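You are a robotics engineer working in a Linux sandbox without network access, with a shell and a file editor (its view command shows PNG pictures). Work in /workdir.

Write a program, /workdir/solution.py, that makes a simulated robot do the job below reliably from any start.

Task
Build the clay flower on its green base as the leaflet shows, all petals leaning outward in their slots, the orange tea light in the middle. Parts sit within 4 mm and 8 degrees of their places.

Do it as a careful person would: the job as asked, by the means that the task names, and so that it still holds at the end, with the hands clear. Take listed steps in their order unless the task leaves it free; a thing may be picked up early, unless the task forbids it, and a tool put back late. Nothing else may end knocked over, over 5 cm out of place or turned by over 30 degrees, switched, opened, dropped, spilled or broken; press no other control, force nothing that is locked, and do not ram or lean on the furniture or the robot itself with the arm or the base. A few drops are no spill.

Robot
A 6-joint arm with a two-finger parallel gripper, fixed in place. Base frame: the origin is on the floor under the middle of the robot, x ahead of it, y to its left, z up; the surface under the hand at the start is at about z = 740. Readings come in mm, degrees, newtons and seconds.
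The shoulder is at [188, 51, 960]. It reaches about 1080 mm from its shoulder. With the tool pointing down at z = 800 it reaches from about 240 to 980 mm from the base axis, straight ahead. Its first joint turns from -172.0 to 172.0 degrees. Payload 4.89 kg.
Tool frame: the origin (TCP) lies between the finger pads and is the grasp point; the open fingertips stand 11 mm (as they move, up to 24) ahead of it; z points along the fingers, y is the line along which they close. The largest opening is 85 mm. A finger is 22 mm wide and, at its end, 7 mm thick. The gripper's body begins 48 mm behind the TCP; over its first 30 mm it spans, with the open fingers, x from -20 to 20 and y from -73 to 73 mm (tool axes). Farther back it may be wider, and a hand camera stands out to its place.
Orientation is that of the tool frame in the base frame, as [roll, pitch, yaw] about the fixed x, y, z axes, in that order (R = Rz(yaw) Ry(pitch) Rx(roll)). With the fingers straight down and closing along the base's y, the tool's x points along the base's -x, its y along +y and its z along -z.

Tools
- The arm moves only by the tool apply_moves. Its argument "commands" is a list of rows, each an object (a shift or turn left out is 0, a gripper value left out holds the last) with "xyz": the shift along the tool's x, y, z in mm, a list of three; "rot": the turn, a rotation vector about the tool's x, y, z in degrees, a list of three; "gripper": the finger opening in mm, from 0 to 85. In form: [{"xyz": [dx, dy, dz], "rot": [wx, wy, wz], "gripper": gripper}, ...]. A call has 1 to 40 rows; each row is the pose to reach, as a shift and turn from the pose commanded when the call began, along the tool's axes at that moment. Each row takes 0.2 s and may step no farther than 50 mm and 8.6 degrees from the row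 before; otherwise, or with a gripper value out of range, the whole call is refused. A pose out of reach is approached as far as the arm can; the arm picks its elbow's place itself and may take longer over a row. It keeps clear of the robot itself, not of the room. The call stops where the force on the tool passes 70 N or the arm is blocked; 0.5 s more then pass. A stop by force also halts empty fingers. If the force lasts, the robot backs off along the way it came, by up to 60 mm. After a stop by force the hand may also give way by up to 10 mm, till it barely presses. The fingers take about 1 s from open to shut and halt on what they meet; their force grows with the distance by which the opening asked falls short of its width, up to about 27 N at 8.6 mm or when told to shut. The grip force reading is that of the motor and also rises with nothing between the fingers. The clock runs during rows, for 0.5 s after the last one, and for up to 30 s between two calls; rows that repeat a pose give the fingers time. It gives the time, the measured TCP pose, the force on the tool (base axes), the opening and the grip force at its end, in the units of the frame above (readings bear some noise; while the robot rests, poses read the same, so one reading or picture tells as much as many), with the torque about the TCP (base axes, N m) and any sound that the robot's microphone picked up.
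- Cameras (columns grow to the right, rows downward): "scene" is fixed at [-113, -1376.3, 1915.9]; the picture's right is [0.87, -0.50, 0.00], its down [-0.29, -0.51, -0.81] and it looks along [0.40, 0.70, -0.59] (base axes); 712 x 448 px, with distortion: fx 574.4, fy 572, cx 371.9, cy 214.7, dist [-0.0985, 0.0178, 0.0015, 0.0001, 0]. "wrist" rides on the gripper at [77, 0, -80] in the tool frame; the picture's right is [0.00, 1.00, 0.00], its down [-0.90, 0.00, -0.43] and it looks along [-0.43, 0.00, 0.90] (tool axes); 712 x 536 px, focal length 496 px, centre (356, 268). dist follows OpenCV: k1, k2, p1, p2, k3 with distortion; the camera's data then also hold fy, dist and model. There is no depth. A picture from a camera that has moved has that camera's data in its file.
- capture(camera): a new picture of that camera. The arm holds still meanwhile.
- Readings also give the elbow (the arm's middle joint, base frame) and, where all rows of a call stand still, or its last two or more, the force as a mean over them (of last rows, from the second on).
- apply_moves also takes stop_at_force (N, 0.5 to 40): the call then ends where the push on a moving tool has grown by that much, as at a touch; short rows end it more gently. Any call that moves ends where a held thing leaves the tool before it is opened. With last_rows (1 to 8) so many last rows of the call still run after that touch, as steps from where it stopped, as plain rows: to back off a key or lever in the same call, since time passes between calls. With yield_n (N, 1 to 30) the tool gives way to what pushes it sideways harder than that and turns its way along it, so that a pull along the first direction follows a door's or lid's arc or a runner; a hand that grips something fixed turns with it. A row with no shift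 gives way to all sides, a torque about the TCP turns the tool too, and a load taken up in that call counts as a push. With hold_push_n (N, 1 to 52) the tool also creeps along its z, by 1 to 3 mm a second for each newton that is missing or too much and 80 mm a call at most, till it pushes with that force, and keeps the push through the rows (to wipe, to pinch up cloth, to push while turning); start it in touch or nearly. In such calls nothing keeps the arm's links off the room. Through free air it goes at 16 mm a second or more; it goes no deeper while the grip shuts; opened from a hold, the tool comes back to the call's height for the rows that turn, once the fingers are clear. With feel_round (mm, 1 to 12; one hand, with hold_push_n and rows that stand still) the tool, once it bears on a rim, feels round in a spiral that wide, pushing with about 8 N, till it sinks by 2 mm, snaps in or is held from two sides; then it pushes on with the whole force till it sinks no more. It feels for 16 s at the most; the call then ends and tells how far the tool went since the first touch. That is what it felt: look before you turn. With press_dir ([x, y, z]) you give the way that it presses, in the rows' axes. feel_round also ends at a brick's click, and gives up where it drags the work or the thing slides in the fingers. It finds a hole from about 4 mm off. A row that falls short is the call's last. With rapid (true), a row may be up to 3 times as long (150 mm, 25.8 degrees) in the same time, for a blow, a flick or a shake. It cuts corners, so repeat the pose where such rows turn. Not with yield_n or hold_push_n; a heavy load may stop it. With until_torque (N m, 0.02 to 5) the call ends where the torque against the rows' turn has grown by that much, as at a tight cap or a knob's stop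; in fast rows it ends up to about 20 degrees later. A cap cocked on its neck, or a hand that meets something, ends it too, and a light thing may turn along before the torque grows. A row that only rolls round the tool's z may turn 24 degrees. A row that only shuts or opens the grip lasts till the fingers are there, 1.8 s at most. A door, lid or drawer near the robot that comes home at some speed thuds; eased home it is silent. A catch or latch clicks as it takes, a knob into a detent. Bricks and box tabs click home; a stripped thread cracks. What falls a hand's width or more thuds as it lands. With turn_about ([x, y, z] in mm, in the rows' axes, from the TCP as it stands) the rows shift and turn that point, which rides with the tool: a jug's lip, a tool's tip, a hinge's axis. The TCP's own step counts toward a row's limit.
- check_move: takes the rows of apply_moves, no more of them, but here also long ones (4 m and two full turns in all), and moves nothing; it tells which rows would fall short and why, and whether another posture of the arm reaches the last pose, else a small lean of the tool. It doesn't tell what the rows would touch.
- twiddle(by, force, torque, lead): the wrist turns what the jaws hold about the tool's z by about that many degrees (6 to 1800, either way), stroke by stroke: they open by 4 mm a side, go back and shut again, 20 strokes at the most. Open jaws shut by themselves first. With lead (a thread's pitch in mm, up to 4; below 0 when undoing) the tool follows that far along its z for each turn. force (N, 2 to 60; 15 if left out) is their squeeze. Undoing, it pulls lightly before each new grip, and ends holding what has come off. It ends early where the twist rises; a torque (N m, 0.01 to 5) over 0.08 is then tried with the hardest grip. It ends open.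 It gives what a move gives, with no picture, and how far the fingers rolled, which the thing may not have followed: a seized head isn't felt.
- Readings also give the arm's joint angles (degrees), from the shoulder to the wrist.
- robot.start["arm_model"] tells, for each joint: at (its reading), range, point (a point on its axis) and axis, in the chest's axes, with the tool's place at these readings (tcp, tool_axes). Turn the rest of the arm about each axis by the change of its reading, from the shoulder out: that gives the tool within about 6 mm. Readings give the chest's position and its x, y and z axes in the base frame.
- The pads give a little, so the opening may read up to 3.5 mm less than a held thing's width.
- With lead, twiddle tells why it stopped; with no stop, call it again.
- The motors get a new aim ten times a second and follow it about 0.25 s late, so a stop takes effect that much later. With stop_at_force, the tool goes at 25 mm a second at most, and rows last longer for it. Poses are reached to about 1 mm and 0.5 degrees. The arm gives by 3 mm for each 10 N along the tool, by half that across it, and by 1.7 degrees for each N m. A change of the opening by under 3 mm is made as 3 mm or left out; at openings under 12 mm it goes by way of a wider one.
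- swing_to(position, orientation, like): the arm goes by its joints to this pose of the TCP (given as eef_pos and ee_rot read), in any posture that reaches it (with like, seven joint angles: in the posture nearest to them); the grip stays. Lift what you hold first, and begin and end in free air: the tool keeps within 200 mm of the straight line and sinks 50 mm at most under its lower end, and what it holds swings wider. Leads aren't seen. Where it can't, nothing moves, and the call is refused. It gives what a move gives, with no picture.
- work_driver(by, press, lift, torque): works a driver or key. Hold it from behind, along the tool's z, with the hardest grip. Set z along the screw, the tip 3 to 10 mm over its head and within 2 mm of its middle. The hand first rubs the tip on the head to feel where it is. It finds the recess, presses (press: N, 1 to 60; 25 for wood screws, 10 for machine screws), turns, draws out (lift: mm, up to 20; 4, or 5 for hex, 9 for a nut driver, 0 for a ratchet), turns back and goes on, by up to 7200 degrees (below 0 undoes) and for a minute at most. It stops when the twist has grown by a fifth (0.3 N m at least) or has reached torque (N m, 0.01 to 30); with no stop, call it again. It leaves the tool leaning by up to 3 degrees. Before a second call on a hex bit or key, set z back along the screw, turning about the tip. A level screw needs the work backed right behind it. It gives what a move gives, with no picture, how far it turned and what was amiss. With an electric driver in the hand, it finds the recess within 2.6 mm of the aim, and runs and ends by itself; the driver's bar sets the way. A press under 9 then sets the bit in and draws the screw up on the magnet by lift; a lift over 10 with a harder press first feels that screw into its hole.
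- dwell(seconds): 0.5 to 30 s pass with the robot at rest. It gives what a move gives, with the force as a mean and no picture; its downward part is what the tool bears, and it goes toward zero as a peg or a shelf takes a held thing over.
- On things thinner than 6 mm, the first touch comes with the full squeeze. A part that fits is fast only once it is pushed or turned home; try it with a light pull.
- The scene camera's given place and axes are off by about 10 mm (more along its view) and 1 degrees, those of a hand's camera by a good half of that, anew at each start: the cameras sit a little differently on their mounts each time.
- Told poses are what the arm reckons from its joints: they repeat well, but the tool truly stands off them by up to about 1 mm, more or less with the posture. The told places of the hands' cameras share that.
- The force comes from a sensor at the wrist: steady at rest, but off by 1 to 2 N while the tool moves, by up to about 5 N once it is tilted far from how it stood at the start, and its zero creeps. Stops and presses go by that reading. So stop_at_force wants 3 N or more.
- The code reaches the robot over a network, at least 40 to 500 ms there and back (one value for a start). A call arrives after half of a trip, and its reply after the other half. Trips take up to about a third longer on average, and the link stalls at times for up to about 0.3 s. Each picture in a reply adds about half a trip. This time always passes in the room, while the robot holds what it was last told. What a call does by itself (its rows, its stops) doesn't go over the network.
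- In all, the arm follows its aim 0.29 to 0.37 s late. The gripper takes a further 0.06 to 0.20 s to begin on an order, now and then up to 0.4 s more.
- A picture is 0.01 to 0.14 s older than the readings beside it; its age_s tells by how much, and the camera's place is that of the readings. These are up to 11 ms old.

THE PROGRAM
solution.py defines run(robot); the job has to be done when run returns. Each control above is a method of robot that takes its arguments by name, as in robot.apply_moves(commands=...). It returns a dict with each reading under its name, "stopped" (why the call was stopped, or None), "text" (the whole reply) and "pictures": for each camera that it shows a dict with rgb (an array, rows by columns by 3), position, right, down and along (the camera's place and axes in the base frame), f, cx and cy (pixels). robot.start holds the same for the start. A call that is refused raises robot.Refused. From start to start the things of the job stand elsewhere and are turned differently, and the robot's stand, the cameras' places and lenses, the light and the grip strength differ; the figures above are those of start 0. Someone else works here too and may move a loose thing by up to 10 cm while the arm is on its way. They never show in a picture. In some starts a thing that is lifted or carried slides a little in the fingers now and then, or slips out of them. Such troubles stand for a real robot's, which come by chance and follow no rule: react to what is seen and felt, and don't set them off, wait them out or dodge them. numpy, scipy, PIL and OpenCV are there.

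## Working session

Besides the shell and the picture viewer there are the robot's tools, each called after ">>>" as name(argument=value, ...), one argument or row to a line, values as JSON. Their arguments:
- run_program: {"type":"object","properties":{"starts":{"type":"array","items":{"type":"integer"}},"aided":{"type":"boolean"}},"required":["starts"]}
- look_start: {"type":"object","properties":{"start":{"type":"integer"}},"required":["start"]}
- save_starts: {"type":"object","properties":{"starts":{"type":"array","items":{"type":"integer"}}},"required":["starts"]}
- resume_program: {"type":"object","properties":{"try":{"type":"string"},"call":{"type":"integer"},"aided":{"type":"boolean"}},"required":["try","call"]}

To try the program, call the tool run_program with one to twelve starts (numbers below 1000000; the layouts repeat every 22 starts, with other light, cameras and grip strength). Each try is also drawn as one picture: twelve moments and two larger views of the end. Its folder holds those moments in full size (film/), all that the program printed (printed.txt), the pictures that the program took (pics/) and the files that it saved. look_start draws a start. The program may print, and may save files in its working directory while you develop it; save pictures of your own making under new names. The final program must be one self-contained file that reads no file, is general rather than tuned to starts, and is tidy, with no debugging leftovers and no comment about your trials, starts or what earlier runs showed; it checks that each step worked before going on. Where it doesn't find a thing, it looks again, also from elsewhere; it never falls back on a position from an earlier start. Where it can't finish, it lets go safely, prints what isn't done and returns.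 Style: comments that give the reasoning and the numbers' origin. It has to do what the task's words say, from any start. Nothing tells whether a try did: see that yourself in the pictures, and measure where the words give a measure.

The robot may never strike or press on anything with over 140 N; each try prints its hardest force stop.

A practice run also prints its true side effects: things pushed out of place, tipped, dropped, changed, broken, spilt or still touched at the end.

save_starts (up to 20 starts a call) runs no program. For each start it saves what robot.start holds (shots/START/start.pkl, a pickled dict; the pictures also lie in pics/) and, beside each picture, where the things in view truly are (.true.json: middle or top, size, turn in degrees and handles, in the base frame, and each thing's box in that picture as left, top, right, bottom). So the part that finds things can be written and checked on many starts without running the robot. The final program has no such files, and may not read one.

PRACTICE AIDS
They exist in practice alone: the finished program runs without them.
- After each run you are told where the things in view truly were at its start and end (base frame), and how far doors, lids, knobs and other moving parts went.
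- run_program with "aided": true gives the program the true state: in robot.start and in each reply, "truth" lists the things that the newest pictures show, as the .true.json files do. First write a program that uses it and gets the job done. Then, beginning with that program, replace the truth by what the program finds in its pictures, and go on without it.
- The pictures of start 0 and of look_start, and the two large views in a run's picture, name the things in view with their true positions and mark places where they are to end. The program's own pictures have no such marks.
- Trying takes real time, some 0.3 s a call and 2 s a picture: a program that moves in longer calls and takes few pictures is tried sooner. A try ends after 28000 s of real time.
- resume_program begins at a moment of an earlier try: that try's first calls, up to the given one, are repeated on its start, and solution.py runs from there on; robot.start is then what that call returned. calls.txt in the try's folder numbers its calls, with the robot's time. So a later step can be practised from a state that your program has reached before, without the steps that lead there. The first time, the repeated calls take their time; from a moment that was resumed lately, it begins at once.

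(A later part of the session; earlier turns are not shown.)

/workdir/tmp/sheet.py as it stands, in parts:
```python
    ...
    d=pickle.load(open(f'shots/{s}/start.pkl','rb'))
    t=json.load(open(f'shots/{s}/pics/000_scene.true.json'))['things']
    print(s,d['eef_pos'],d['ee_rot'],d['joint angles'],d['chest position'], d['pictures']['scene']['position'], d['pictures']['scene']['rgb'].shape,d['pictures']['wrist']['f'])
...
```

View /workdir/tmp/a.png

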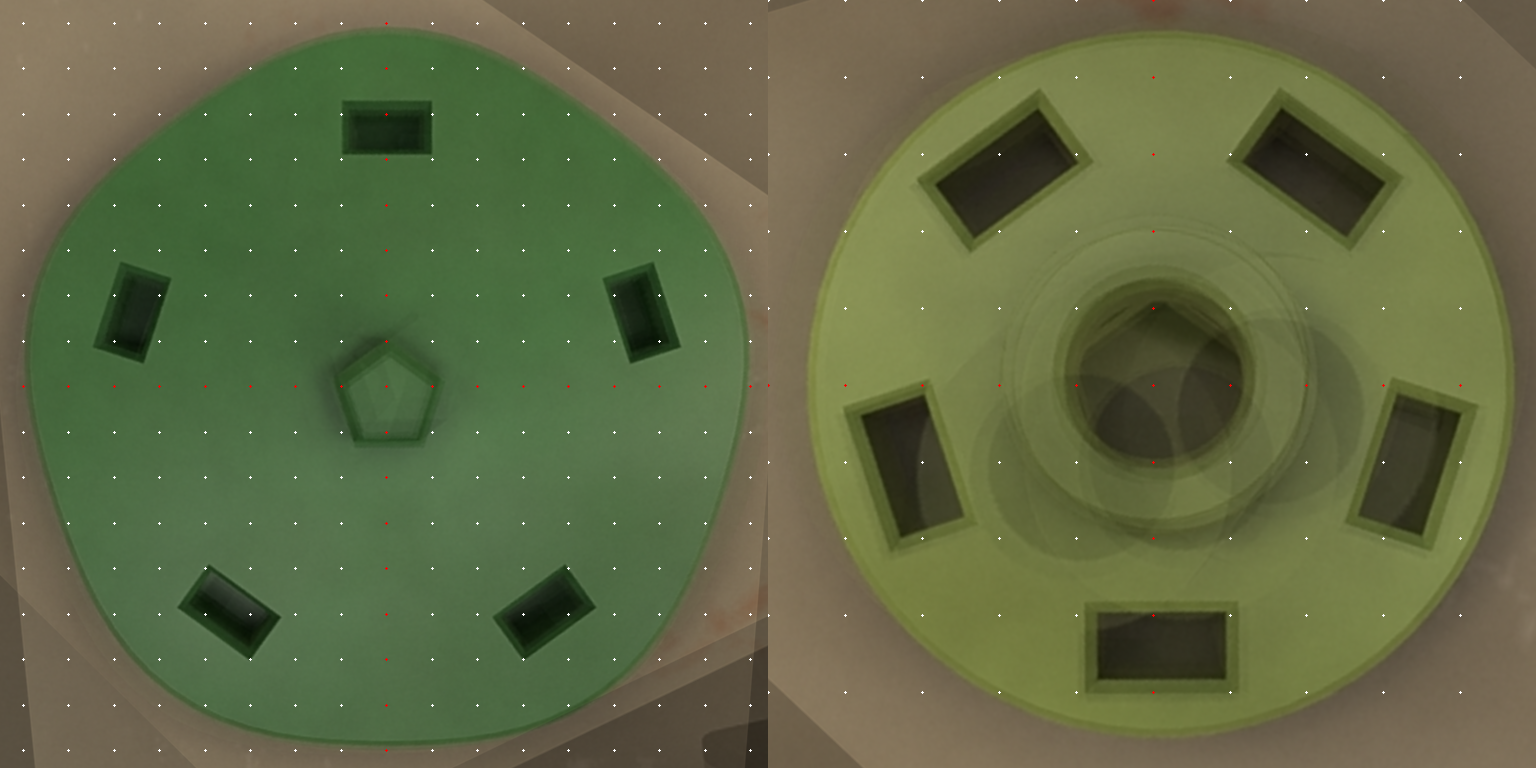

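```bash
cd /workdir; cat > dev/col.py <<'E'
import pickle,cv2,numpy as np,json
np.set_printoptions(precision=2,suppress=True,linewidth=200)
for n in ['s0','s4']:
    L=pickle.load(open(f'tmp/{n}.pkl','rb'))
    t=np.array([np.median(l['pic']['rgb'][:350].reshape(-1,3),0) for l in L]); print(n,t[:,1].astype(int)); print((t[:,0]/t[:,1]));print(t[:,2]/t[:,1])
st={}
for s in range(24):
    p=pickle.load(open(f'shots/{s}/start.pkl','rb'))['pictures']['wrist']; f=cv2.GaussianBlur(p['rgb'].astype(np.float32),(0,0),1)
    lg=np.log(f+1); a=lg[...,0]-lg[...,1]; b=lg[...,2]-lg[...,1]; Y=lg[...,1]
    m=f[...,1]>60; a0,b0,Y0=np.median(a[m]),np.median(b[m]),np.median(Y[m])
    tb=m&(np.abs(a-a0)<.08)&(np.abs(b-b0)<.15)
    noise=np.median(np.abs(p['rgb'][...,1]-f[...,1])[tb])*1.6
    print(s,'table',np.array([a0,b0,np.exp(Y0),a[tb].std(),b[tb].std(),noise]),'finger',p['rgb'][470:480,150:160].mean((0,1)).round())
    Rc=np.array([p['right'],p['down'],p['along']])
    for t in json.load(open(f'shots/{s}/pics/000_wrist.true.json'))['things']:
        if 'box' not in t: continue
        c=np.array(t['centre']); c[2]+=6; q=Rc@(c-p['position']); u,v=(q[:2]/q[2]*p['f']+[356,268]).astype(int)
        if not(5<u<706 and 5<v<370): continue
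        if 'ring' in t['name'] or 'base' in t['name'] or 'tea' in t['name']: u+=int((t['box'][2]-t['box'][0])*.2); u=min(u,706)
        sl=np.s_[v-3:v+4,u-3:u+4]
        st.setdefault(t['name'],[]).append([np.median(a[sl])-a0,np.median(b[sl])-b0,np.median(Y[sl])-Y0])
for k,v in st.items(): v=np.array(v); print(k,len(v),'min',v.min(0),'med',np.median(v,0),'max',v.max(0))
E
python3 dev/col.py
```

```text
s0 [ 96  77  70  71  94  90  93  76  97  92 115 110 106 102  97 113 100 112 103 107 109 120  97  92 103 120 113 112 105 110]
[1.18 1.23 1.23 1.24 1.2  1.2  1.2  1.21 1.15 1.15 1.2  1.2  1.2  1.16 1.16 1.15 1.15 1.15 1.15 1.15 1.14 1.12 1.06 1.03 1.15 1.16 1.14 1.13 1.15 1.15]
[0.8  0.77 0.73 0.77 0.8  0.8  0.78 0.76 0.77 0.76 0.8  0.81 0.8  0.75 0.75 0.78 0.77 0.77 0.76 0.76 0.77 0.78 0.75 0.65 0.79 0.78 0.77 0.78 0.75 0.76]
s4 [144 130 113 106 106 104 129 135 112 103 138 126 120 113 143 149 130 120 127  98  97 108 114]
[1.1  1.08 1.11 1.09 1.12 1.12 1.11 1.12 1.13 1.16 1.12 1.11 1.16 1.15 1.12 1.12 1.05 1.02 1.02 1.07 0.99 1.04 1.13]
[0.79 0.78 0.81 0.76 0.74 0.75 0.78 0.8  0.75 0.75 0.79 0.8  0.77 0.8  0.8  0.81 0.78 0.74 0.79 0.74 0.66 0.69 0.75]
0 table [  0.12  -0.25 112.69   0.01   0.02   1.48] finger [25. 19. 11.]
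1 table [  0.16  -0.28 116.14   0.02   0.03   0.76] finger [35. 27. 18.]
2 table [  0.15  -0.26 138.32   0.01   0.02   1.01] finger [41. 32. 22.]
3 table [  0.06  -0.24 132.75   0.02   0.04   2.09] finger [34. 31. 23.]
4 table [  0.12  -0.23 121.57   0.02   0.02   1.38] finger [60. 53. 40.]
5 table [  0.13  -0.25 136.2    0.02   0.04   1.28] finger [37. 32. 22.]
6 table [  0.21  -0.3  141.82   0.02   0.03   1.11] finger [46. 33. 20.]
7 table [  0.08  -0.24 141.38   0.01   0.02   0.91] finger [156. 144. 114.]
8 table [  0.15  -0.27 125.72   0.02   0.03   0.94] finger [48. 39. 28.]
9 table [  0.15  -0.27 149.54   0.01   0.02   0.71] finger [49. 38. 25.]
10 table [  0.09  -0.24 131.26   0.02   0.03   1.21] finger [156. 143. 116.]
11 table [  0.16  -0.28 124.4    0.02   0.03   0.81] finger [68. 57. 42.]
12 table [  0.12  -0.25 129.51   0.02   0.04   2.11] finger [92. 81. 61.]
13 table [  0.15  -0.3  141.25   0.01   0.03   2.16] finger [72. 60. 42.]
14 table [  0.11  -0.21 141.65   0.01   0.02   0.82] finger [40. 33. 24.]
15 table [  0.12  -0.27 130.5    0.02   0.03   2.02] finger [139. 100.  57.]
16 table [  0.15  -0.26 131.22   0.02   0.03   0.68] finger [33. 28. 18.]
17 table [  0.14  -0.26 152.35   0.02   0.03   1.66] finger [48. 39. 29.]
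18 table [  0.08  -0.21 131.47   0.01   0.03   1.97] finger [88. 81. 66.]
19 table [  0.13  -0.24 129.33   0.01   0.03   1.36] finger [35. 29. 19.]
20 table [  0.16  -0.29 107.18   0.02   0.03   0.8 ] finger [44. 35. 23.]
21 table [  0.14  -0.25 138.87   0.02   0.03   1.79] finger [43. 34. 25.]
22 table [  0.15  -0.25 133.08   0.02   0.04   1.85] finger [36. 30. 22.]
23 table [  0.11  -0.26 138.02   0.01   0.03   0.77] finger [167. 151. 119.]
clay candle seat 6 min [ 0.18 -1.69 -0.  ] med [ 0.21 -1.26  0.1 ] max [ 0.23 -0.73  0.22]
orange tea light 10 min [ 0.04 -1.1  -0.74] med [ 0.49 -0.78 -0.22] max [ 0.52 -0.06 -0.01]
small clay petal 28 min [-0.05  0.08  0.22] med [-0.01  0.09  0.37] max [-0.    0.11  0.53]
clay flower base 13 min [-0.6  -0.41 -0.26] med [-0.56 -0.38 -0.16] max [-0.38 -0.11 -0.04]
large clay petal 21 min [ 0.41  0.38 -0.26] med [ 0.47  0.42 -0.18] max [ 0.5   0.45 -0.02]
clay petal ring 7 min [-0.21 -0.55 -1.09] med [-0.19 -0.43 -0.37] max [-0.17 -0.22  0.28]
large petal drying board 1 min [ 0.23 -0.29 -0.1 ] med [ 0.23 -0.29 -0.1 ] max [ 0.23 -0.29 -0.1 ]
small petal drying board 2 min [ 0.18 -0.27  0.03] med [ 0.18 -0.26  0.03] max [ 0.19 -0.25  0.03]
```

```bash
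cd /workdir; cat > dev/geo.py <<'E'
import pickle,cv2,numpy as np,json
import matplotlib
E
python3 -c "import matplotlib" ; cat > dev/geo.py <<'E'
import pickle,cv2,numpy as np,json
ims=[]
allp=[]
def frame(s):
    return 0 if s in (0,12) else 45
out=[]
for s,rot in [(0,0),(1,45),(10,45),(19,0)]:
    p=pickle.load(open(f'shots/{s}/start.pkl','rb'))['pictures']['scene']
    Rc=np.array([p['right'],p['down'],p['along']]); K=np.array([[p['f'],0,p['cx']],[0,p['fy'],p['cy']],[0,0,1]])
    sc=2.5; xs=np.arange(1300,-100,-sc); ys=np.arange(1050,-850,-sc); y,x=np.meshgrid(ys,xs); a=np.radians(rot)
    X=np.stack([x*np.cos(a)-y*np.sin(a),x*np.sin(a)+y*np.cos(a),x*0+740],-1).reshape(-1,3)
    q=(X-p['position'])@Rc.T
    uv=cv2.projectPoints(q,np.zeros(3),np.zeros(3),K,p['dist'])[0].reshape(*x.shape,2).astype(np.float32); uv[(q[:,2]<100).reshape(x.shape)]=-1
    im=cv2.remap(p['rgb'][:,:,::-1].copy(),uv[...,0],uv[...,1],cv2.INTER_LINEAR)
    for gx in range(0,1300,100):
        for gy in range(-800,1001,100): cv2.circle(im,(int((1050-gy)/sc),int((1300-gx)/sc)),1,(0,0,255) if gx%500==0 or gy%500==0 else (255,255,255),-1)
    for t in json.load(open(f'shots/{s}/pics/000_scene.true.json'))['things']:
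        c=t['centre']; gx,gy=c[0]*np.cos(a)+c[1]*np.sin(a),-c[0]*np.sin(a)+c[1]*np.cos(a); cv2.circle(im,(int((1050-gy)/sc),int((1300-gx)/sc)),3,(255,0,0),1)
    cv2.putText(im,str(s),(5,25),0,1,(0,255,255),2); out.append(im)
cv2.imwrite('tmp/a.png',np.vstack([np.hstack(out[:2]),np.hstack(out[2:])]))
E
python3 dev/geo.py
```

```text
Traceback (most recent call last):
  File "<string>", line 1, in <module>
    import matplotlib
ModuleNotFoundError: No module named 'matplotlib'
```

View /workdir/tmp/a.png

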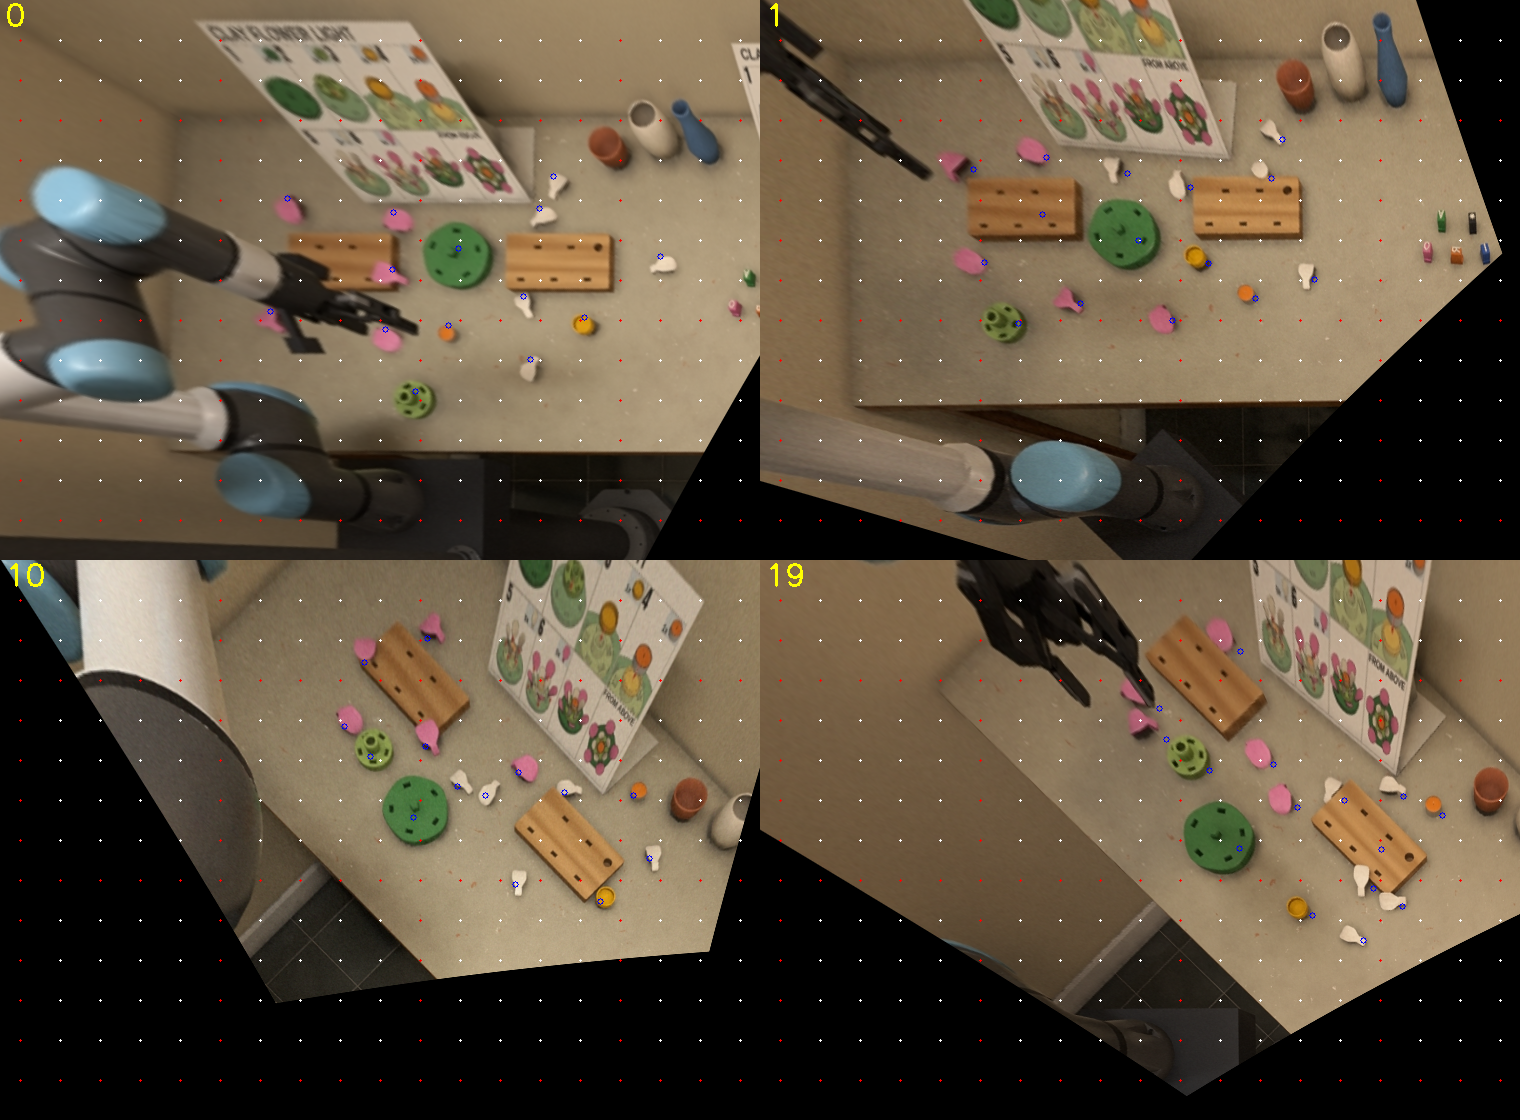

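```bash
cd /workdir; mkdir -p src; cat > src/a_head.py <<'E'
"""Builds the clay flower in the leaflet's order: ring, candle seat, tea light, small petals,
large petals.

Things are found by fitting their outlines to the wrist camera's pictures. Lengths are in mm,
angles in degrees, and a pose is a 4 x 4 matrix in the robot's base frame.
"""
import itertools

import cv2
import numpy as np
from scipy.ndimage import map_coordinates
from scipy.spatial import cKDTree
from scipy.spatial.transform import Rotation

TABLE = 740.0  # height of the table top, from the robot's description
UP = np.array([0.0, 0.0, 1.0])


# ---------------------------------------------------------------- poses

def pose(rotation=None, position=(0, 0, 0)):
    result = np.eye(4)
    if rotation is not None:
        result[:3, :3] = rotation
    result[:3, 3] = position
    return result


def shift(x=0.0, y=0.0, z=0.0):
    return pose(None, (x, y, z))


def turn(axis, degrees):
    """A turn about "x", "y" or "z"."""
    c, s = np.cos(np.radians(degrees)), np.sin(np.radians(degrees))
    i, j = {"x": (1, 2), "y": (2, 0), "z": (0, 1)}[axis]
    result = np.eye(4)
    result[i, i], result[i, j], result[j, i], result[j, j] = c, -s, s, c
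    return result


def invert(frame):
    return pose(frame[:3, :3].T, -frame[:3, :3].T @ frame[:3, 3])


def place(frame, points):
    return np.asarray(points) @ frame[:3, :3].T + frame[:3, 3]


def to_step(frame):
    """A pose as six numbers: its shift and its rotation vector."""
    return np.r_[frame[:3, 3], np.degrees(cv2.Rodrigues(frame[:3, :3])[0].ravel())]


def from_step(step):
    return pose(cv2.Rodrigues(np.radians(step[3:]))[0], step[:3])


def apart(a, b):
    """The distance and the angle between two poses."""
    step = to_step(invert(a) @ b)
    return np.linalg.norm(step[:3]), np.linalg.norm(step[3:])


def between(a, b, share):
    return a @ from_step(to_step(invert(a) @ b) * share)


def unit(vector):
    return vector / np.linalg.norm(vector, axis=-1, keepdims=True)


def bearing(vector):
    return np.degrees(np.arctan2(vector[1], vector[0]))


def heading(degrees):
    return turn("z", degrees)[:3, 0]


def wrap(angle, period=360.0):
    return (angle + period / 2) % period - period / 2


def angle_between(a, b):
    return np.degrees(np.arccos(np.clip(unit(a) @ unit(b), -1, 1)))


E
cat > src/b_arm.py <<'E'
# ---------------------------------------------------------------- the arm

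# Link sizes and joint ranges as in robot.start["arm_model"]; its third joint is fixed, and is
# left out here.
SHOULDER = np.array([60.0, 0.0, 960.0])
UPPER_ARM, FOREARM, WRIST_ASIDE, WRIST_AHEAD, HAND = 425.0, 392.2, 134.0, 100.0, 242.0
# The elbow keeps off both ends of its range, since stretched it is slow to follow and folded it
# brings the wrist against the robot's own body. The fifth joint keeps off its singular ends.
JOINT_LOW = np.array([-165.0, -60.0, 8.0, -60.0, 20.0, -174.3])
JOINT_HIGH = np.array([165.0, 105.0, 150.0, 265.0, 160.0, 174.3])
DOWN = turn("y", 180)  # fingers down, the camera on the side of -x


def arm_frames(q):
    """The frames of the elbow, the first wrist joint, the wrist's middle and the tool."""
    elbow = shift(*SHOULDER) @ turn("z", q[0]) @ turn("y", q[1]) @ shift(z=UPPER_ARM)
    first = elbow @ turn("y", q[2]) @ shift(z=FOREARM) @ turn("y", -q[3])
    middle = first @ shift(WRIST_AHEAD, WRIST_ASIDE) @ turn("x", 90 - q[4])
    return elbow, first, middle, middle @ shift(z=-HAND) @ turn("z", -q[5]) @ DOWN


def joints_for(tool, slack=0.0):
    """The joint angles for a tool pose in the posture that the arm starts in, or None."""
    wrist = tool[:3, 3] - HAND * tool[:3, 2] - SHOULDER
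    radius = np.hypot(wrist[0], wrist[1])
    if radius < 2 * WRIST_ASIDE:
        return None
    swing = bearing(wrist) - np.degrees(np.arcsin(WRIST_ASIDE / radius))
    rest = turn("z", -swing) @ tool @ DOWN
    pitch = np.arctan2(rest[0, 2], rest[2, 2])
    ahead = np.sqrt(radius ** 2 - WRIST_ASIDE ** 2) - WRIST_AHEAD * np.cos(pitch)
    above = wrist[2] + WRIST_AHEAD * np.sin(pitch)
    cosine = (ahead ** 2 + above ** 2 - UPPER_ARM ** 2 - FOREARM ** 2) / (2 * UPPER_ARM * FOREARM)
    if abs(cosine) > 1:
        return None
    bend = np.arccos(cosine)
    lean = np.arctan2(ahead, above) - np.arctan2(FOREARM * np.sin(bend),
                                                 UPPER_ARM + FOREARM * cosine)
    q = np.r_[swing, np.degrees([lean, bend, lean + bend - pitch,
                                 np.arccos(np.clip(-rest[1, 2], -1, 1)) * -1 + np.pi,
                                 -np.arctan2(rest[1, 0], rest[1, 1])])]
    return q if np.all(q >= JOINT_LOW - slack) and np.all(q <= JOINT_HIGH + slack) else None


def tool_pose(position, azimuth, tilt=0.0):
    """Fingers down, then swung by tilt toward the azimuth, with the camera behind them."""
    return shift(*position) @ turn("z", azimuth) @ turn("y", -tilt) @ DOWN


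def outward(position):
    """The azimuth from the arm's first joint to a place."""
    return bearing(np.asarray(position)[:2] - SHOULDER[:2])


def line(a, b, step=45.0, swivel=8.0):
    """Rows from pose a to pose b; a row may step 50 mm and 8.6 degrees at most."""
    distance, angle = apart(a, b)
    count = max(1, int(np.ceil(max(distance / step, angle / swivel))))
    return [between(a, b, k / count) for k in range(1, count + 1)]


E
cat > dev/e4.py <<'E'
import pickle,time
CAM=pose(np.array([[0,1,0],[-.903,0,-.4297],[-.4297,0,.903]]).T,(77,0,-80))
def view_pose(target,dist,az,el,row=200):
    T=tool_pose((0,0,0),az,el-25.5+np.degrees(np.arctan((268-row)/495.8)))
    ray=(T@CAM)[:3,:3]@unit(np.array([0,(row-268)/495.8,1]))
    T[:3,3]=np.asarray(target)-dist*ray-(T@CAM)[:3,3]
    return T
class A:
    def __init__(s,r): s.r=r; s.last=r.start; s.log=[]; s.f=open('dbg.txt','w')
    def tool(s): return pose(Rotation.from_euler('xyz',s.last['ee_rot'],degrees=True).as_matrix(),s.last['eef_pos'])
    def follow(s,P,**kw):
        for i in range(0,len(P),40):
            T=invert(s.tool()) if i==0 else invert(P[i-1]); c=[]
            for p in P[i:i+40]:
                st=to_step(T@p); c.append(dict(xyz=st[:3].tolist(),rot=st[3:].tolist()))
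            s.last=s.r.apply_moves(commands=c,**kw)
            if s.last['stopped'] or 'out of reach' in s.last['text']: print('STOP',s.last['stopped'],[l for l in s.last['text'].split('\n') if 'reach' in l]); return
    def go(s,T,zs=900):
        a=s.tool(); a2=a.copy(); a2[2,3]=max(zs,a[2,3]); b2=T.copy(); b2[2,3]=max(zs,T[2,3])
        qa,qb=joints_for(a2,5),joints_for(b2,5)
        if qa is None or qb is None or joints_for(T) is None: return False
        P=line(a,a2) if a2[2,3]>a[2,3] else []
        for n in range(1,90):
            Q=[arm_frames(qa+(qb-qa)*k/n)[3] for k in range(n+1)]
            for k,q in enumerate(Q): q[2,3]=a2[2,3]+(b2[2,3]-a2[2,3])*k/n
            if all(np.all(np.array(apart(x,y))<[46,8.1]) for x,y in zip(Q,Q[1:])): break
        P+=Q[1:]+(line(b2,T) if b2[2,3]>T[2,3] else [])+[T]*2
        s.follow(P); e=to_step(invert(T)@s.tool()); return e
    def shot(s,tag):
        r=s.r.capture(camera='wrist'); s.log.append(dict(tag=tag,pic=r['pictures']['wrist'],tool=s.tool(),grip=s.last['gripper_width'],truth=r.get('truth')))
def run(robot):
    a=A(robot); t0=time.time()
    T=robot.start['truth']; base=np.array([t for t in T if 'base' in t['name']][0]['centre']); az=outward(base)
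    a.log.append(dict(tag='start',start=robot.start))
    for da,r,el in [(0,460,8),(-32,460,8),(-32,820,25),(0,820,25),(32,820,25),(32,460,8)]:
        tg=np.r_[SHOULDER[:2],TABLE]+heading(az+da)*r
        e=a.go(view_pose(tg,520,az+da,el,row=210)); print('survey',e,file=a.f); a.shot('survey')
    for da,el in [(0,5),(100,12),(0,35),(-100,12)]:
        e=a.go(view_pose(base,240,az+da,el,row=190)); print('calib',e,file=a.f)
        if e is not False: a.shot('calib')
    odd=[t for t in T if 'clay petal' in t['name'] and 'ring' not in t['name'] and t['tilt'] not in (51,72)][:2]+[[t for t in T if 'small clay' in t['name']][0]]
    for t in odd:
        c=np.array(t['centre']); far=np.hypot(c[0]-60,c[1])
        for da,el in [(25,25 if far>800 else 8),(-30,42)]:
            e=a.go(view_pose(c,230,outward(c)+da,el)); print('odd',e,file=a.f)
            if e is not False: a.shot(('odd',t))
    pickle.dump(a.log,open('log.pkl','wb')); a.f.close(); print(time.time()-t0)
E
cat src/a_head.py src/b_arm.py dev/e4.py > solution.py; python3 - <<'E'
exec(open('/workdir/solution.py').read())
T=pose(Rotation.from_euler('xyz',[179.8,34.5,179.8],degrees=True).as_matrix(),[841.8,-158.5,1021.4]); q=joints_for(T); print(q,apart(arm_frames(q)[3],T))
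for r,el in [(460,8),(820,25)]:
    T=view_pose([60+r,0,740],520,0,el,210); print(T[:3,3],joints_for(T))
E
```

```text
[-25.48481316  29.34816448  85.09494331 146.22659933 104.18639473
 -21.28895953] (np.float64(118.61735396440638), np.float64(28.372789459569006))
[ 508.69770134    0.         1161.97757338] [-15.73376993  -1.82212387  86.99707429  74.74385612  87.080054
 -15.4671779 ]
[ 745.81725556    0.         1140.23468801] [-11.71786018  21.34162257  66.54765151  93.93388924  91.25122145
 -11.65179532]
```

```bash
cd /workdir; sed -i 's/ \* -1 + np.pi,/,/' src/b_arm.py; cat src/a_head.py src/b_arm.py dev/e4.py > solution.py; python3 - <<'E'
exec(open('/workdir/solution.py').read())
T=pose(Rotation.from_euler('xyz',[179.8,34.5,179.8],degrees=True).as_matrix(),[841.8,-158.5,1021.4]); q=joints_for(T); print(q,apart(arm_frames(q)[3],T))
E
```

```text
[-25.48481316  29.34816448  85.09494331 146.22659933  75.81360527
 -21.28895953] (np.float64(1.2710574864626038e-13), np.float64(0.0))
```

>>> run_program(
  starts=[0,3,7,10,12,13,16,19,21],
  aided=true,
)

```text
start 0: the program ran to its end; ended at 49 s after 28 calls; force stops 0; side effects: none; picture: runs/007_start0/film.png
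truly, at the start (base frame, mm): clay flower base middle [678.0, -95.0, 756.0], turned 122.0 degrees; clay petal ring middle [322.0, 12.0, 755.0], turned 112.0 degrees; clay candle seat middle [506.0, -411.0, 751.0], turned 147.0 degrees; orange tea light middle [486.0, -71.0, 747.0], turned -178.0 degrees; large clay petal middle [521.0, 373.0, 743.0], turned -50.0 degrees; large clay petal middle [627.0, 70.0, 754.0], turned -15.0 degrees; large clay petal middle [804.0, 331.0, 743.0], turned 99.0 degrees; large clay petal middle [477.0, 87.0, 743.0], turned 141.0 degrees; large clay petal middle [768.0, 67.0, 743.0], turned -175.0 degrees; small clay petal middle [860.0, -334.0, 744.0], turned -116.0 degrees; small clay petal middle [778.0, -299.0, 744.0], turned -151.0 degrees; small clay petal middle [560.0, -259.0, 744.0], turned -68.0 degrees; small clay petal middle [658.0, -600.0, 744.0], turned -163.0 degrees; small clay petal middle [402.0, -276.0, 744.0], turned 64.0 degrees
truly, at the end (base frame, mm): clay flower base middle [678.0, -95.0, 756.0], turned 122.0 degrees; clay petal ring middle [322.0, 12.0, 755.0], turned 112.0 degrees; clay candle seat middle [506.0, -411.0, 751.0], turned 147.0 degrees; orange tea light middle [486.0, -71.0, 747.0], turned -178.0 degrees; large clay petal middle [521.0, 373.0, 743.0], turned -50.0 degrees; large clay petal middle [627.0, 70.0, 754.0], turned -15.0 degrees; large clay petal middle [477.0, 87.0, 743.0], turned 141.0 degrees; large clay petal middle [768.0, 67.0, 743.0], turned -175.0 degrees; small clay petal middle [860.0, -334.0, 744.0], turned -116.0 degrees; small clay petal middle [778.0, -299.0, 744.0], turned -151.0 degrees; small clay petal middle [560.0, -259.0, 744.0], turned -68.0 degrees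; small clay petal middle [658.0, -600.0, 744.0], turned -163.0 degrees; small clay petal middle [402.0, -276.0, 744.0], turned 64.0 degrees; small petal drying board middle [663.0, -348.0, 750.0], turned -90.0 degrees; pinch pot middle [935.0, -480.0, 763.0], turned -90.0 degrees; flower leaflet middle [917.0, -59.0, 873.0], turned -90.0 degrees
44.615713119506836

start 3: the program ran to its end; ended at 69 s after 32 calls; force stops 0; side effects: none; picture: runs/007_start3/film.png
truly, at the start (base frame, mm): clay flower base middle [482.0, 581.0, 756.0], turned -130.0 degrees; clay petal ring middle [204.0, 579.0, 755.0], turned -177.0 degrees; clay candle seat middle [749.0, 484.0, 751.0], turned -40.0 degrees; orange tea light middle [465.0, 328.0, 747.0], turned 54.0 degrees; large clay petal middle [390.0, 444.0, 743.0], turned 135.0 degrees; large clay petal middle [99.0, 859.0, 743.0], turned 82.0 degrees; large clay petal middle [358.0, 695.0, 753.0], turned -84.0 degrees; large clay petal middle [265.0, 872.0, 755.0], turned -124.0 degrees; large clay petal middle [111.0, 698.0, 743.0], turned 88.0 degrees; small clay petal middle [470.0, 372.0, 744.0], turned 109.0 degrees; small clay petal middle [871.0, 425.0, 744.0], turned -118.0 degrees; small clay petal middle [640.0, 220.0, 744.0], turned -79.0 degrees; small clay petal middle [327.0, 472.0, 744.0], turned -102.0 degrees; small clay petal middle [554.0, 274.0, 744.0], turned 137.0 degrees; large petal drying board middle [351.0, 791.0, 750.0], turned -38.0 degrees; small petal drying board middle [679.0, 400.0, 750.0], turned -45.0 degrees
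truly, at the end (base frame, mm): clay flower base middle [482.0, 581.0, 756.0], turned -130.0 degrees; clay petal ring middle [204.0, 579.0, 755.0], turned -177.0 degrees; clay candle seat middle [749.0, 484.0, 751.0], turned -40.0 degrees; orange tea light middle [465.0, 328.0, 747.0], turned 54.0 degrees; large clay petal middle [390.0, 444.0, 743.0], turned 135.0 degrees; large clay petal middle [99.0, 859.0, 743.0], turned 82.0 degrees; large clay petal middle [358.0, 695.0, 753.0], turned -84.0 degrees; large clay petal middle [265.0, 872.0, 755.0], turned -124.0 degrees; small clay petal middle [470.0, 372.0, 744.0], turned 109.0 degrees; small clay petal middle [871.0, 425.0, 744.0], turned -118.0 degrees; small clay petal middle [640.0, 220.0, 744.0], turned -79.0 degrees; small clay petal middle [327.0, 472.0, 744.0], turned -102.0 degrees; small clay petal middle [554.0, 274.0, 744.0], turned 137.0 degrees; small petal drying board middle [679.0, 400.0, 750.0], turned -45.0 degrees
50.33604335784912

start 7: the program ran to its end; ended at 66 s after 32 calls; force stops 0; side effects: none; picture: runs/007_start7/film.png
truly, at the start (base frame, mm): clay flower base middle [477.0, 545.0, 756.0], turned -57.0 degrees; clay petal ring middle [343.0, 436.0, 755.0], turned 23.0 degrees; clay candle seat middle [594.0, 262.0, 751.0], turned 69.0 degrees; orange tea light middle [281.0, 548.0, 747.0], turned 140.0 degrees; large clay petal middle [391.0, 920.0, 743.0], turned 106.0 degrees; large clay petal middle [559.0, 650.0, 743.0], turned 99.0 degrees; large clay petal middle [266.0, 747.0, 754.0], turned -13.0 degrees; large clay petal middle [423.0, 782.0, 754.0], turned 129.0 degrees; large clay petal middle [118.0, 652.0, 743.0], turned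 175.0 degrees; small clay petal middle [673.0, 574.0, 751.0], turned -127.0 degrees; small clay petal middle [659.0, 359.0, 744.0], turned 34.0 degrees; small clay petal middle [604.0, 420.0, 744.0], turned -147.0 degrees; small clay petal middle [942.0, 436.0, 744.0], turned -84.0 degrees; small clay petal middle [894.0, 312.0, 744.0], turned -110.0 degrees
truly, at the end (base frame, mm): clay flower base middle [477.0, 545.0, 756.0], turned -57.0 degrees; clay petal ring middle [343.0, 436.0, 755.0], turned 23.0 degrees; clay candle seat middle [594.0, 262.0, 751.0], turned 69.0 degrees; orange tea light middle [281.0, 548.0, 747.0], turned 140.0 degrees; large clay petal middle [391.0, 920.0, 743.0], turned 106.0 degrees; large clay petal middle [559.0, 650.0, 743.0], turned 99.0 degrees; large clay petal middle [266.0, 747.0, 754.0], turned -13.0 degrees; large clay petal middle [423.0, 782.0, 754.0], turned 129.0 degrees; large clay petal middle [118.0, 652.0, 743.0], turned 175.0 degrees; small clay petal middle [673.0, 574.0, 751.0], turned -127.0 degrees; small clay petal middle [659.0, 359.0, 744.0], turned 34.0 degrees; small clay petal middle [604.0, 420.0, 744.0], turned -147.0 degrees; small clay petal middle [942.0, 436.0, 744.0], turned -84.0 degrees; small clay petal middle [894.0, 312.0, 744.0], turned -110.0 degrees; small petal drying board middle [715.0, 436.0, 750.0], turned -45.0 degrees; flower leaflet middle [684.0, 802.0, 873.0], turned -39.0 degrees
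52.80429983139038

start 10: the program ran to its end; ended at 55 s after 30 calls; force stops 0; side effects: none; picture: runs/007_start10/film.png
truly, at the start (base frame, mm): clay flower base middle [452.0, 476.0, 756.0], turned -168.0 degrees; clay petal ring middle [484.0, 659.0, 755.0], turned -118.0 degrees; clay candle seat middle [635.0, -4.0, 751.0], turned 62.0 degrees; orange tea light middle [881.0, 126.0, 747.0], turned 48.0 degrees; large clay petal middle [641.0, 836.0, 753.0], turned 128.0 degrees; large clay petal middle [718.0, 368.0, 743.0], turned -162.0 degrees; large clay petal middle [599.0, 579.0, 753.0], turned -16.0 degrees; large clay petal middle [491.0, 759.0, 743.0], turned -172.0 degrees; large clay petal middle [795.0, 767.0, 743.0], turned 3.0 degrees; small clay petal middle [619.0, 386.0, 744.0], turned 97.0 degrees; small clay petal middle [584.0, 452.0, 744.0], turned -1.0 degrees; small clay petal middle [763.0, 252.0, 744.0], turned 40.0 degrees; small clay petal middle [797.0, -15.0, 744.0], turned -37.0 degrees; small clay petal middle [513.0, 177.0, 744.0], turned -48.0 degrees
truly, at the end (base frame, mm): clay flower base middle [452.0, 476.0, 756.0], turned -168.0 degrees; clay candle seat middle [635.0, -4.0, 751.0], turned 62.0 degrees; orange tea light middle [881.0, 126.0, 747.0], turned 48.0 degrees; large clay petal middle [641.0, 836.0, 753.0], turned 128.0 degrees; large clay petal middle [718.0, 368.0, 743.0], turned -162.0 degrees; large clay petal middle [795.0, 767.0, 743.0], turned 3.0 degrees; small clay petal middle [619.0, 386.0, 744.0], turned 97.0 degrees; small clay petal middle [584.0, 452.0, 744.0], turned -1.0 degrees; small clay petal middle [763.0, 252.0, 744.0], turned 40.0 degrees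; small clay petal middle [797.0, -15.0, 744.0], turned -37.0 degrees; small clay petal middle [513.0, 177.0, 744.0], turned -48.0 degrees; small petal drying board middle [664.0, 152.0, 750.0], turned -90.0 degrees; flower leaflet middle [917.0, 393.0, 873.0], turned -91.0 degrees; large petal drying board middle [669.0, 703.0, 750.0], turned -91.0 degrees
44.104578495025635

start 12: the program ran to its end; ended at 41 s after 24 calls; force stops 0; side effects: none; picture: runs/007_start12/film.png
truly, at the start (base frame, mm): clay flower base middle [596.0, -380.0, 756.0], turned 102.0 degrees; clay petal ring middle [485.0, -203.0, 755.0], turned -73.0 degrees; clay candle seat middle [616.0, -842.0, 751.0], turned 148.0 degrees; orange tea light middle [760.0, -481.0, 747.0], turned 98.0 degrees; large clay petal middle [458.0, 21.0, 743.0], turned 113.0 degrees; large clay petal middle [345.0, -132.0, 743.0], turned 151.0 degrees; large clay petal middle [787.0, -42.0, 743.0], turned 110.0 degrees; large clay petal middle [742.0, -294.0, 743.0], turned 118.0 degrees; large clay petal middle [503.0, -72.0, 743.0], turned 88.0 degrees; small clay petal middle [427.0, -342.0, 744.0], turned -81.0 degrees; small clay petal middle [751.0, -420.0, 744.0], turned -141.0 degrees; small clay petal middle [768.0, -636.0, 744.0], turned 82.0 degrees; small clay petal middle [350.0, -477.0, 744.0], turned 3.0 degrees; small clay petal middle [529.0, -555.0, 744.0], turned -106.0 degrees
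truly, at the end (base frame, mm): clay flower base middle [596.0, -380.0, 756.0], turned 102.0 degrees; clay petal ring middle [485.0, -203.0, 755.0], turned -73.0 degrees; clay candle seat middle [616.0, -842.0, 751.0], turned 148.0 degrees; orange tea light middle [760.0, -481.0, 747.0], turned 98.0 degrees; large clay petal middle [345.0, -132.0, 743.0], turned 151.0 degrees; large clay petal middle [787.0, -42.0, 743.0], turned 110.0 degrees; large clay petal middle [742.0, -294.0, 743.0], turned 118.0 degrees; large clay petal middle [503.0, -72.0, 743.0], turned 88.0 degrees; small clay petal middle [427.0, -342.0, 744.0], turned -81.0 degrees; small clay petal middle [751.0, -420.0, 744.0], turned -141.0 degrees; small clay petal middle [768.0, -636.0, 744.0], turned 82.0 degrees; small clay petal middle [350.0, -477.0, 744.0], turned 3.0 degrees; small clay petal middle [529.0, -555.0, 744.0], turned -106.0 degrees; large petal drying board middle [663.0, -108.0, 750.0], turned -90.0 degrees
35.37750482559204

start 13: the program ran to its end; ended at 58 s after 32 calls; force stops 0; side effects: none; picture: runs/007_start13/film.png
truly, at the start (base frame, mm): clay flower base middle [484.0, 625.0, 756.0], turned 133.0 degrees; clay petal ring middle [161.0, 501.0, 755.0], turned 131.0 degrees; clay candle seat middle [661.0, 219.0, 751.0], turned -162.0 degrees; orange tea light middle [432.0, 391.0, 747.0], turned -152.0 degrees; large clay petal middle [365.0, 929.0, 743.0], turned -67.0 degrees; large clay petal middle [383.0, 494.0, 743.0], turned 111.0 degrees; large clay petal middle [375.0, 710.0, 754.0], turned 64.0 degrees; large clay petal middle [73.0, 719.0, 743.0], turned 61.0 degrees; large clay petal middle [87.0, 879.0, 743.0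], turned -55.0 degrees; small clay petal middle [800.0, 461.0, 744.0], turned -139.0 degrees; small clay petal middle [301.0, 434.0, 744.0], turned 71.0 degrees; small clay petal middle [360.0, 316.0, 744.0], turned -110.0 degrees; small clay petal middle [619.0, 289.0, 750.0], turned 17.0 degrees; small clay petal middle [458.0, 292.0, 744.0], turned 124.0 degrees; small petal drying board middle [647.0, 425.0, 750.0], turned -48.0 degrees
truly, at the end (base frame, mm): clay flower base middle [484.0, 625.0, 756.0], turned 133.0 degrees; clay candle seat middle [661.0, 219.0, 751.0], turned -162.0 degrees; orange tea light middle [432.0, 391.0, 747.0], turned -152.0 degrees; large clay petal middle [365.0, 929.0, 743.0], turned -67.0 degrees; large clay petal middle [375.0, 710.0, 754.0], turned 64.0 degrees; large clay petal middle [87.0, 879.0, 743.0], turned -55.0 degrees; small clay petal middle [800.0, 461.0, 744.0], turned -139.0 degrees; small clay petal middle [360.0, 316.0, 744.0], turned -110.0 degrees; small clay petal middle [619.0, 289.0, 750.0], turned 17.0 degrees; small clay petal middle [458.0, 292.0, 744.0], turned 124.0 degrees; small petal drying board middle [647.0, 425.0, 750.0], turned -48.0 degrees; pinch pot middle [930.0, 534.0, 763.0], turned -45.0 degrees; coil pot middle [1036.0, 471.0, 782.0], turned -45.0 degrees; flower leaflet middle [655.0, 788.0, 873.0], turned -43.0 degrees; bud vase middle [1099.0, 379.0, 800.0], turned -45.0 degrees; letter block middle [873.0, 46.0, 756.0], turned -54.0 degrees
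49.397099018096924

start 16: the program ran to its end; ended at 59 s after 32 calls; force stops 0; side effects: none; picture: runs/007_start16/film.png
truly, at the start (base frame, mm): clay flower base middle [343.0, 578.0, 756.0], turned 43.0 degrees; clay petal ring middle [465.0, 734.0, 755.0], turned -137.0 degrees; clay candle seat middle [549.0, 279.0, 751.0], turned 108.0 degrees; orange tea light middle [168.0, 516.0, 747.0], turned 148.0 degrees; large clay petal middle [117.0, 829.0, 743.0], turned 69.0 degrees; large clay petal middle [210.0, 689.0, 743.0], turned 45.0 degrees; large clay petal middle [409.0, 792.0, 744.0], turned -142.0 degrees; large clay petal middle [6.0, 769.0, 743.0], turned 141.0 degrees; large clay petal middle [124.0, 663.0, 743.0], turned -69.0 degrees; small clay petal middle [767.0, 532.0, 744.0], turned -31.0 degrees; small clay petal middle [542.0, 565.0, 744.0], turned -72.0 degrees; small clay petal middle [465.0, 356.0, 744.0], turned -39.0 degrees; small clay petal middle [433.0, 467.0, 744.0], turned -5.0 degrees; small clay petal middle [751.0, 356.0, 756.0], turned 30.0 degrees
truly, at the end (base frame, mm): clay flower base middle [343.0, 578.0, 756.0], turned 43.0 degrees; clay petal ring middle [465.0, 734.0, 755.0], turned -137.0 degrees; clay candle seat middle [549.0, 279.0, 751.0], turned 108.0 degrees; orange tea light middle [168.0, 516.0, 747.0], turned 148.0 degrees; large clay petal middle [210.0, 689.0, 743.0], turned 45.0 degrees; large clay petal middle [6.0, 769.0, 743.0], turned 141.0 degrees; large clay petal middle [124.0, 663.0, 743.0], turned -69.0 degrees; small clay petal middle [767.0, 532.0, 744.0], turned -31.0 degrees; small clay petal middle [542.0, 565.0, 744.0], turned -72.0 degrees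; small clay petal middle [465.0, 356.0, 744.0], turned -39.0 degrees; small clay petal middle [433.0, 467.0, 744.0], turned -5.0 degrees; small clay petal middle [751.0, 356.0, 756.0], turned 30.0 degrees; small petal drying board middle [651.0, 442.0, 750.0], turned -43.0 degrees; pinch pot middle [930.0, 534.0, 763.0], turned -45.0 degrees; flower leaflet middle [606.0, 835.0, 873.0], turned -42.0 degrees; coil pot middle [1036.0, 470.0, 782.0], turned -45.0 degrees
48.65742802619934

start 19: the program ran to its end; ended at 56 s after 32 calls; force stops 0; side effects: none; picture: runs/007_start19/film.png
truly, at the start (base frame, mm): clay flower base middle [580.0, -148.0, 756.0], turned -101.0 degrees; clay petal ring middle [775.0, -74.0, 755.0], turned 146.0 degrees; clay candle seat middle [412.0, -331.0, 751.0], turned -24.0 degrees; orange tea light middle [661.0, -656.0, 747.0], turned -84.0 degrees; large clay petal middle [1072.0, -150.0, 743.0], turned 113.0 degrees; large clay petal middle [928.0, 52.0, 743.0], turned 172.0 degrees; large clay petal middle [790.0, -234.0, 743.0], turned 129.0 degrees; large clay petal middle [682.0, -293.0, 743.0], turned 87.0 degrees; large clay petal middle [852.0, 35.0, 743.0], turned 4.0 degrees; small clay petal middle [348.0, -459.0, 744.0], turned -28.0 degrees; small clay petal middle [700.0, -412.0, 744.0], turned -114.0 degrees; small clay petal middle [434.0, -556.0, 749.0], turned 2.0 degrees; small clay petal middle [708.0, -558.0, 744.0], turned -17.0 degrees; small clay petal middle [478.0, -484.0, 753.0], turned -98.0 degrees; small petal drying board middle [577.0, -503.0, 750.0], turned -135.0 degrees
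truly, at the end (base frame, mm): clay flower base middle [580.0, -148.0, 756.0], turned -101.0 degrees; clay petal ring middle [775.0, -74.0, 755.0], turned 146.0 degrees; clay candle seat middle [412.0, -331.0, 751.0], turned -24.0 degrees; orange tea light middle [661.0, -656.0, 747.0], turned -84.0 degrees; large clay petal middle [1072.0, -150.0, 743.0], turned 113.0 degrees; large clay petal middle [928.0, 52.0, 743.0], turned 172.0 degrees; large clay petal middle [790.0, -234.0, 743.0], turned 129.0 degrees; large clay petal middle [682.0, -293.0, 743.0], turned 87.0 degrees; large clay petal middle [852.0, 35.0, 743.0], turned 4.0 degrees; small clay petal middle [348.0, -459.0, 744.0], turned -28.0 degrees; small clay petal middle [700.0, -412.0, 744.0], turned -114.0 degrees; small clay petal middle [434.0, -556.0, 749.0], turned 2.0 degrees; small clay petal middle [708.0, -558.0, 744.0], turned -17.0 degrees; small clay petal middle [478.0, -484.0, 753.0], turned -98.0 degrees; small petal drying board middle [577.0, -503.0, 750.0], turned -135.0 degrees; letter block middle [216.0, -810.0, 756.0], turned 41.0 degrees
43.762012243270874

start 21: the program ran to its end; ended at 54 s after 32 calls; force stops 0; side effects: none; picture: runs/007_start21/film.png
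truly, at the start (base frame, mm): clay flower base middle [272.0, 473.0, 756.0], turned 120.0 degrees; clay petal ring middle [127.0, 625.0, 755.0], turned 36.0 degrees; clay candle seat middle [818.0, 438.0, 751.0], turned 119.0 degrees; orange tea light middle [386.0, 364.0, 747.0], turned -47.0 degrees; large clay petal middle [293.0, 903.0, 747.0], turned -147.0 degrees; large clay petal middle [90.0, 723.0, 743.0], turned -71.0 degrees; large clay petal middle [329.0, 650.0, 743.0], turned 11.0 degrees; large clay petal middle [329.0, 807.0, 754.0], turned 52.0 degrees; large clay petal middle [256.0, 993.0, 743.0], turned -178.0 degrees; small clay petal middle [514.0, 297.0, 744.0], turned -139.0 degrees; small clay petal middle [757.0, 601.0, 744.0], turned 143.0 degrees; small clay petal middle [431.0, 566.0, 744.0], turned -93.0 degrees; small clay petal middle [588.0, 665.0, 744.0], turned -14.0 degrees; small clay petal middle [501.0, 760.0, 744.0], turned -108.0 degrees
truly, at the end (base frame, mm): clay flower base middle [272.0, 473.0, 756.0], turned 120.0 degrees; clay petal ring middle [127.0, 625.0, 755.0], turned 36.0 degrees; clay candle seat middle [818.0, 438.0, 751.0], turned 119.0 degrees; orange tea light middle [386.0, 364.0, 747.0], turned -47.0 degrees; large clay petal middle [293.0, 903.0, 747.0], turned -147.0 degrees; large clay petal middle [90.0, 723.0, 743.0], turned -71.0 degrees; large clay petal middle [256.0, 993.0, 743.0], turned -178.0 degrees; small clay petal middle [514.0, 297.0, 744.0], turned -139.0 degrees; small clay petal middle [757.0, 601.0, 744.0], turned 143.0 degrees; small clay petal middle [588.0, 665.0, 744.0], turned -14.0 degrees; small clay petal middle [501.0, 760.0, 744.0], turned -108.0 degrees; small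 petal drying board middle [609.0, 471.0, 750.0], turned -45.0 degrees; letter block middle [838.0, 81.0, 756.0], turned -54.0 degrees
45.25731039047241
```

```bash
cd /workdir; cat runs/007_start3/dbg.txt | cut -c1-100 | head -8; python3 - <<'E'
import pickle,cv2,numpy as np
L=pickle.load(open('runs/007_start16/log.pkl','rb'))
im=[cv2.resize(l['pic']['rgb'][::-1,::-1,::-1].copy(),None,fx=.7,fy=.7,interpolation=cv2.INTER_AREA) for l in L[1:7]]
cv2.imwrite('tmp/a.png',np.vstack([np.hstack([im[4],im[3],im[2]]),np.hstack([im[5],im[0],im[1]])]))
ims=[]
for s in [7,13,16,19,21]:
    for l in pickle.load(open(f'runs/007_start{s}/log.pkl','rb')):
        if l['tag'][0]=='odd' and l['tag'][1]['tilt'] not in (51,72,34,35,36,37):
            i=l['pic']['rgb'][::-1,::-1,::-1][216:456,236:476].copy(); cv2.putText(i,f"{s} {l['tag'][1]['tilt']}",(2,15),0,.5,(0,255,255)); ims.append(i)
while len(ims)%6: ims.append(ims[0]*0)
cv2.imwrite('tmp/b.png',np.vstack([np.hstack(ims[i:i+6]) for i in range(0,len(ims),6)]))
E
```

```text
survey [ 0.36005742  0.01128001 -0.25940585  0.01729392 -0.02771396 -0.09053895]
survey [ 0.04167172 -0.66923387  0.08694969 -0.00148138  0.17228604  0.00768267]
survey [ 0.63368463 -0.70426913 -0.23480595 -0.17742449 -0.12807425  0.20637132]
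survey [-0.47208638  0.22532175  1.09177494  0.40084312 -0.0276867   0.00787533]
survey [ 1.69668656  0.92217168 -1.25501234 -0.20985272  0.07244591 -0.09152147]
survey [-1.0018336  -0.98998295 -0.41807062  0.11713574 -0.2277929  -0.09037032]
calib [ 1.48382695 -0.10346975  2.34981008 -0.021828    0.24057861  0.10559171]
calib [ 0.1477096   0.24150601 -0.14976111  0.08322514  0.14075925  0.2070234 ]
```

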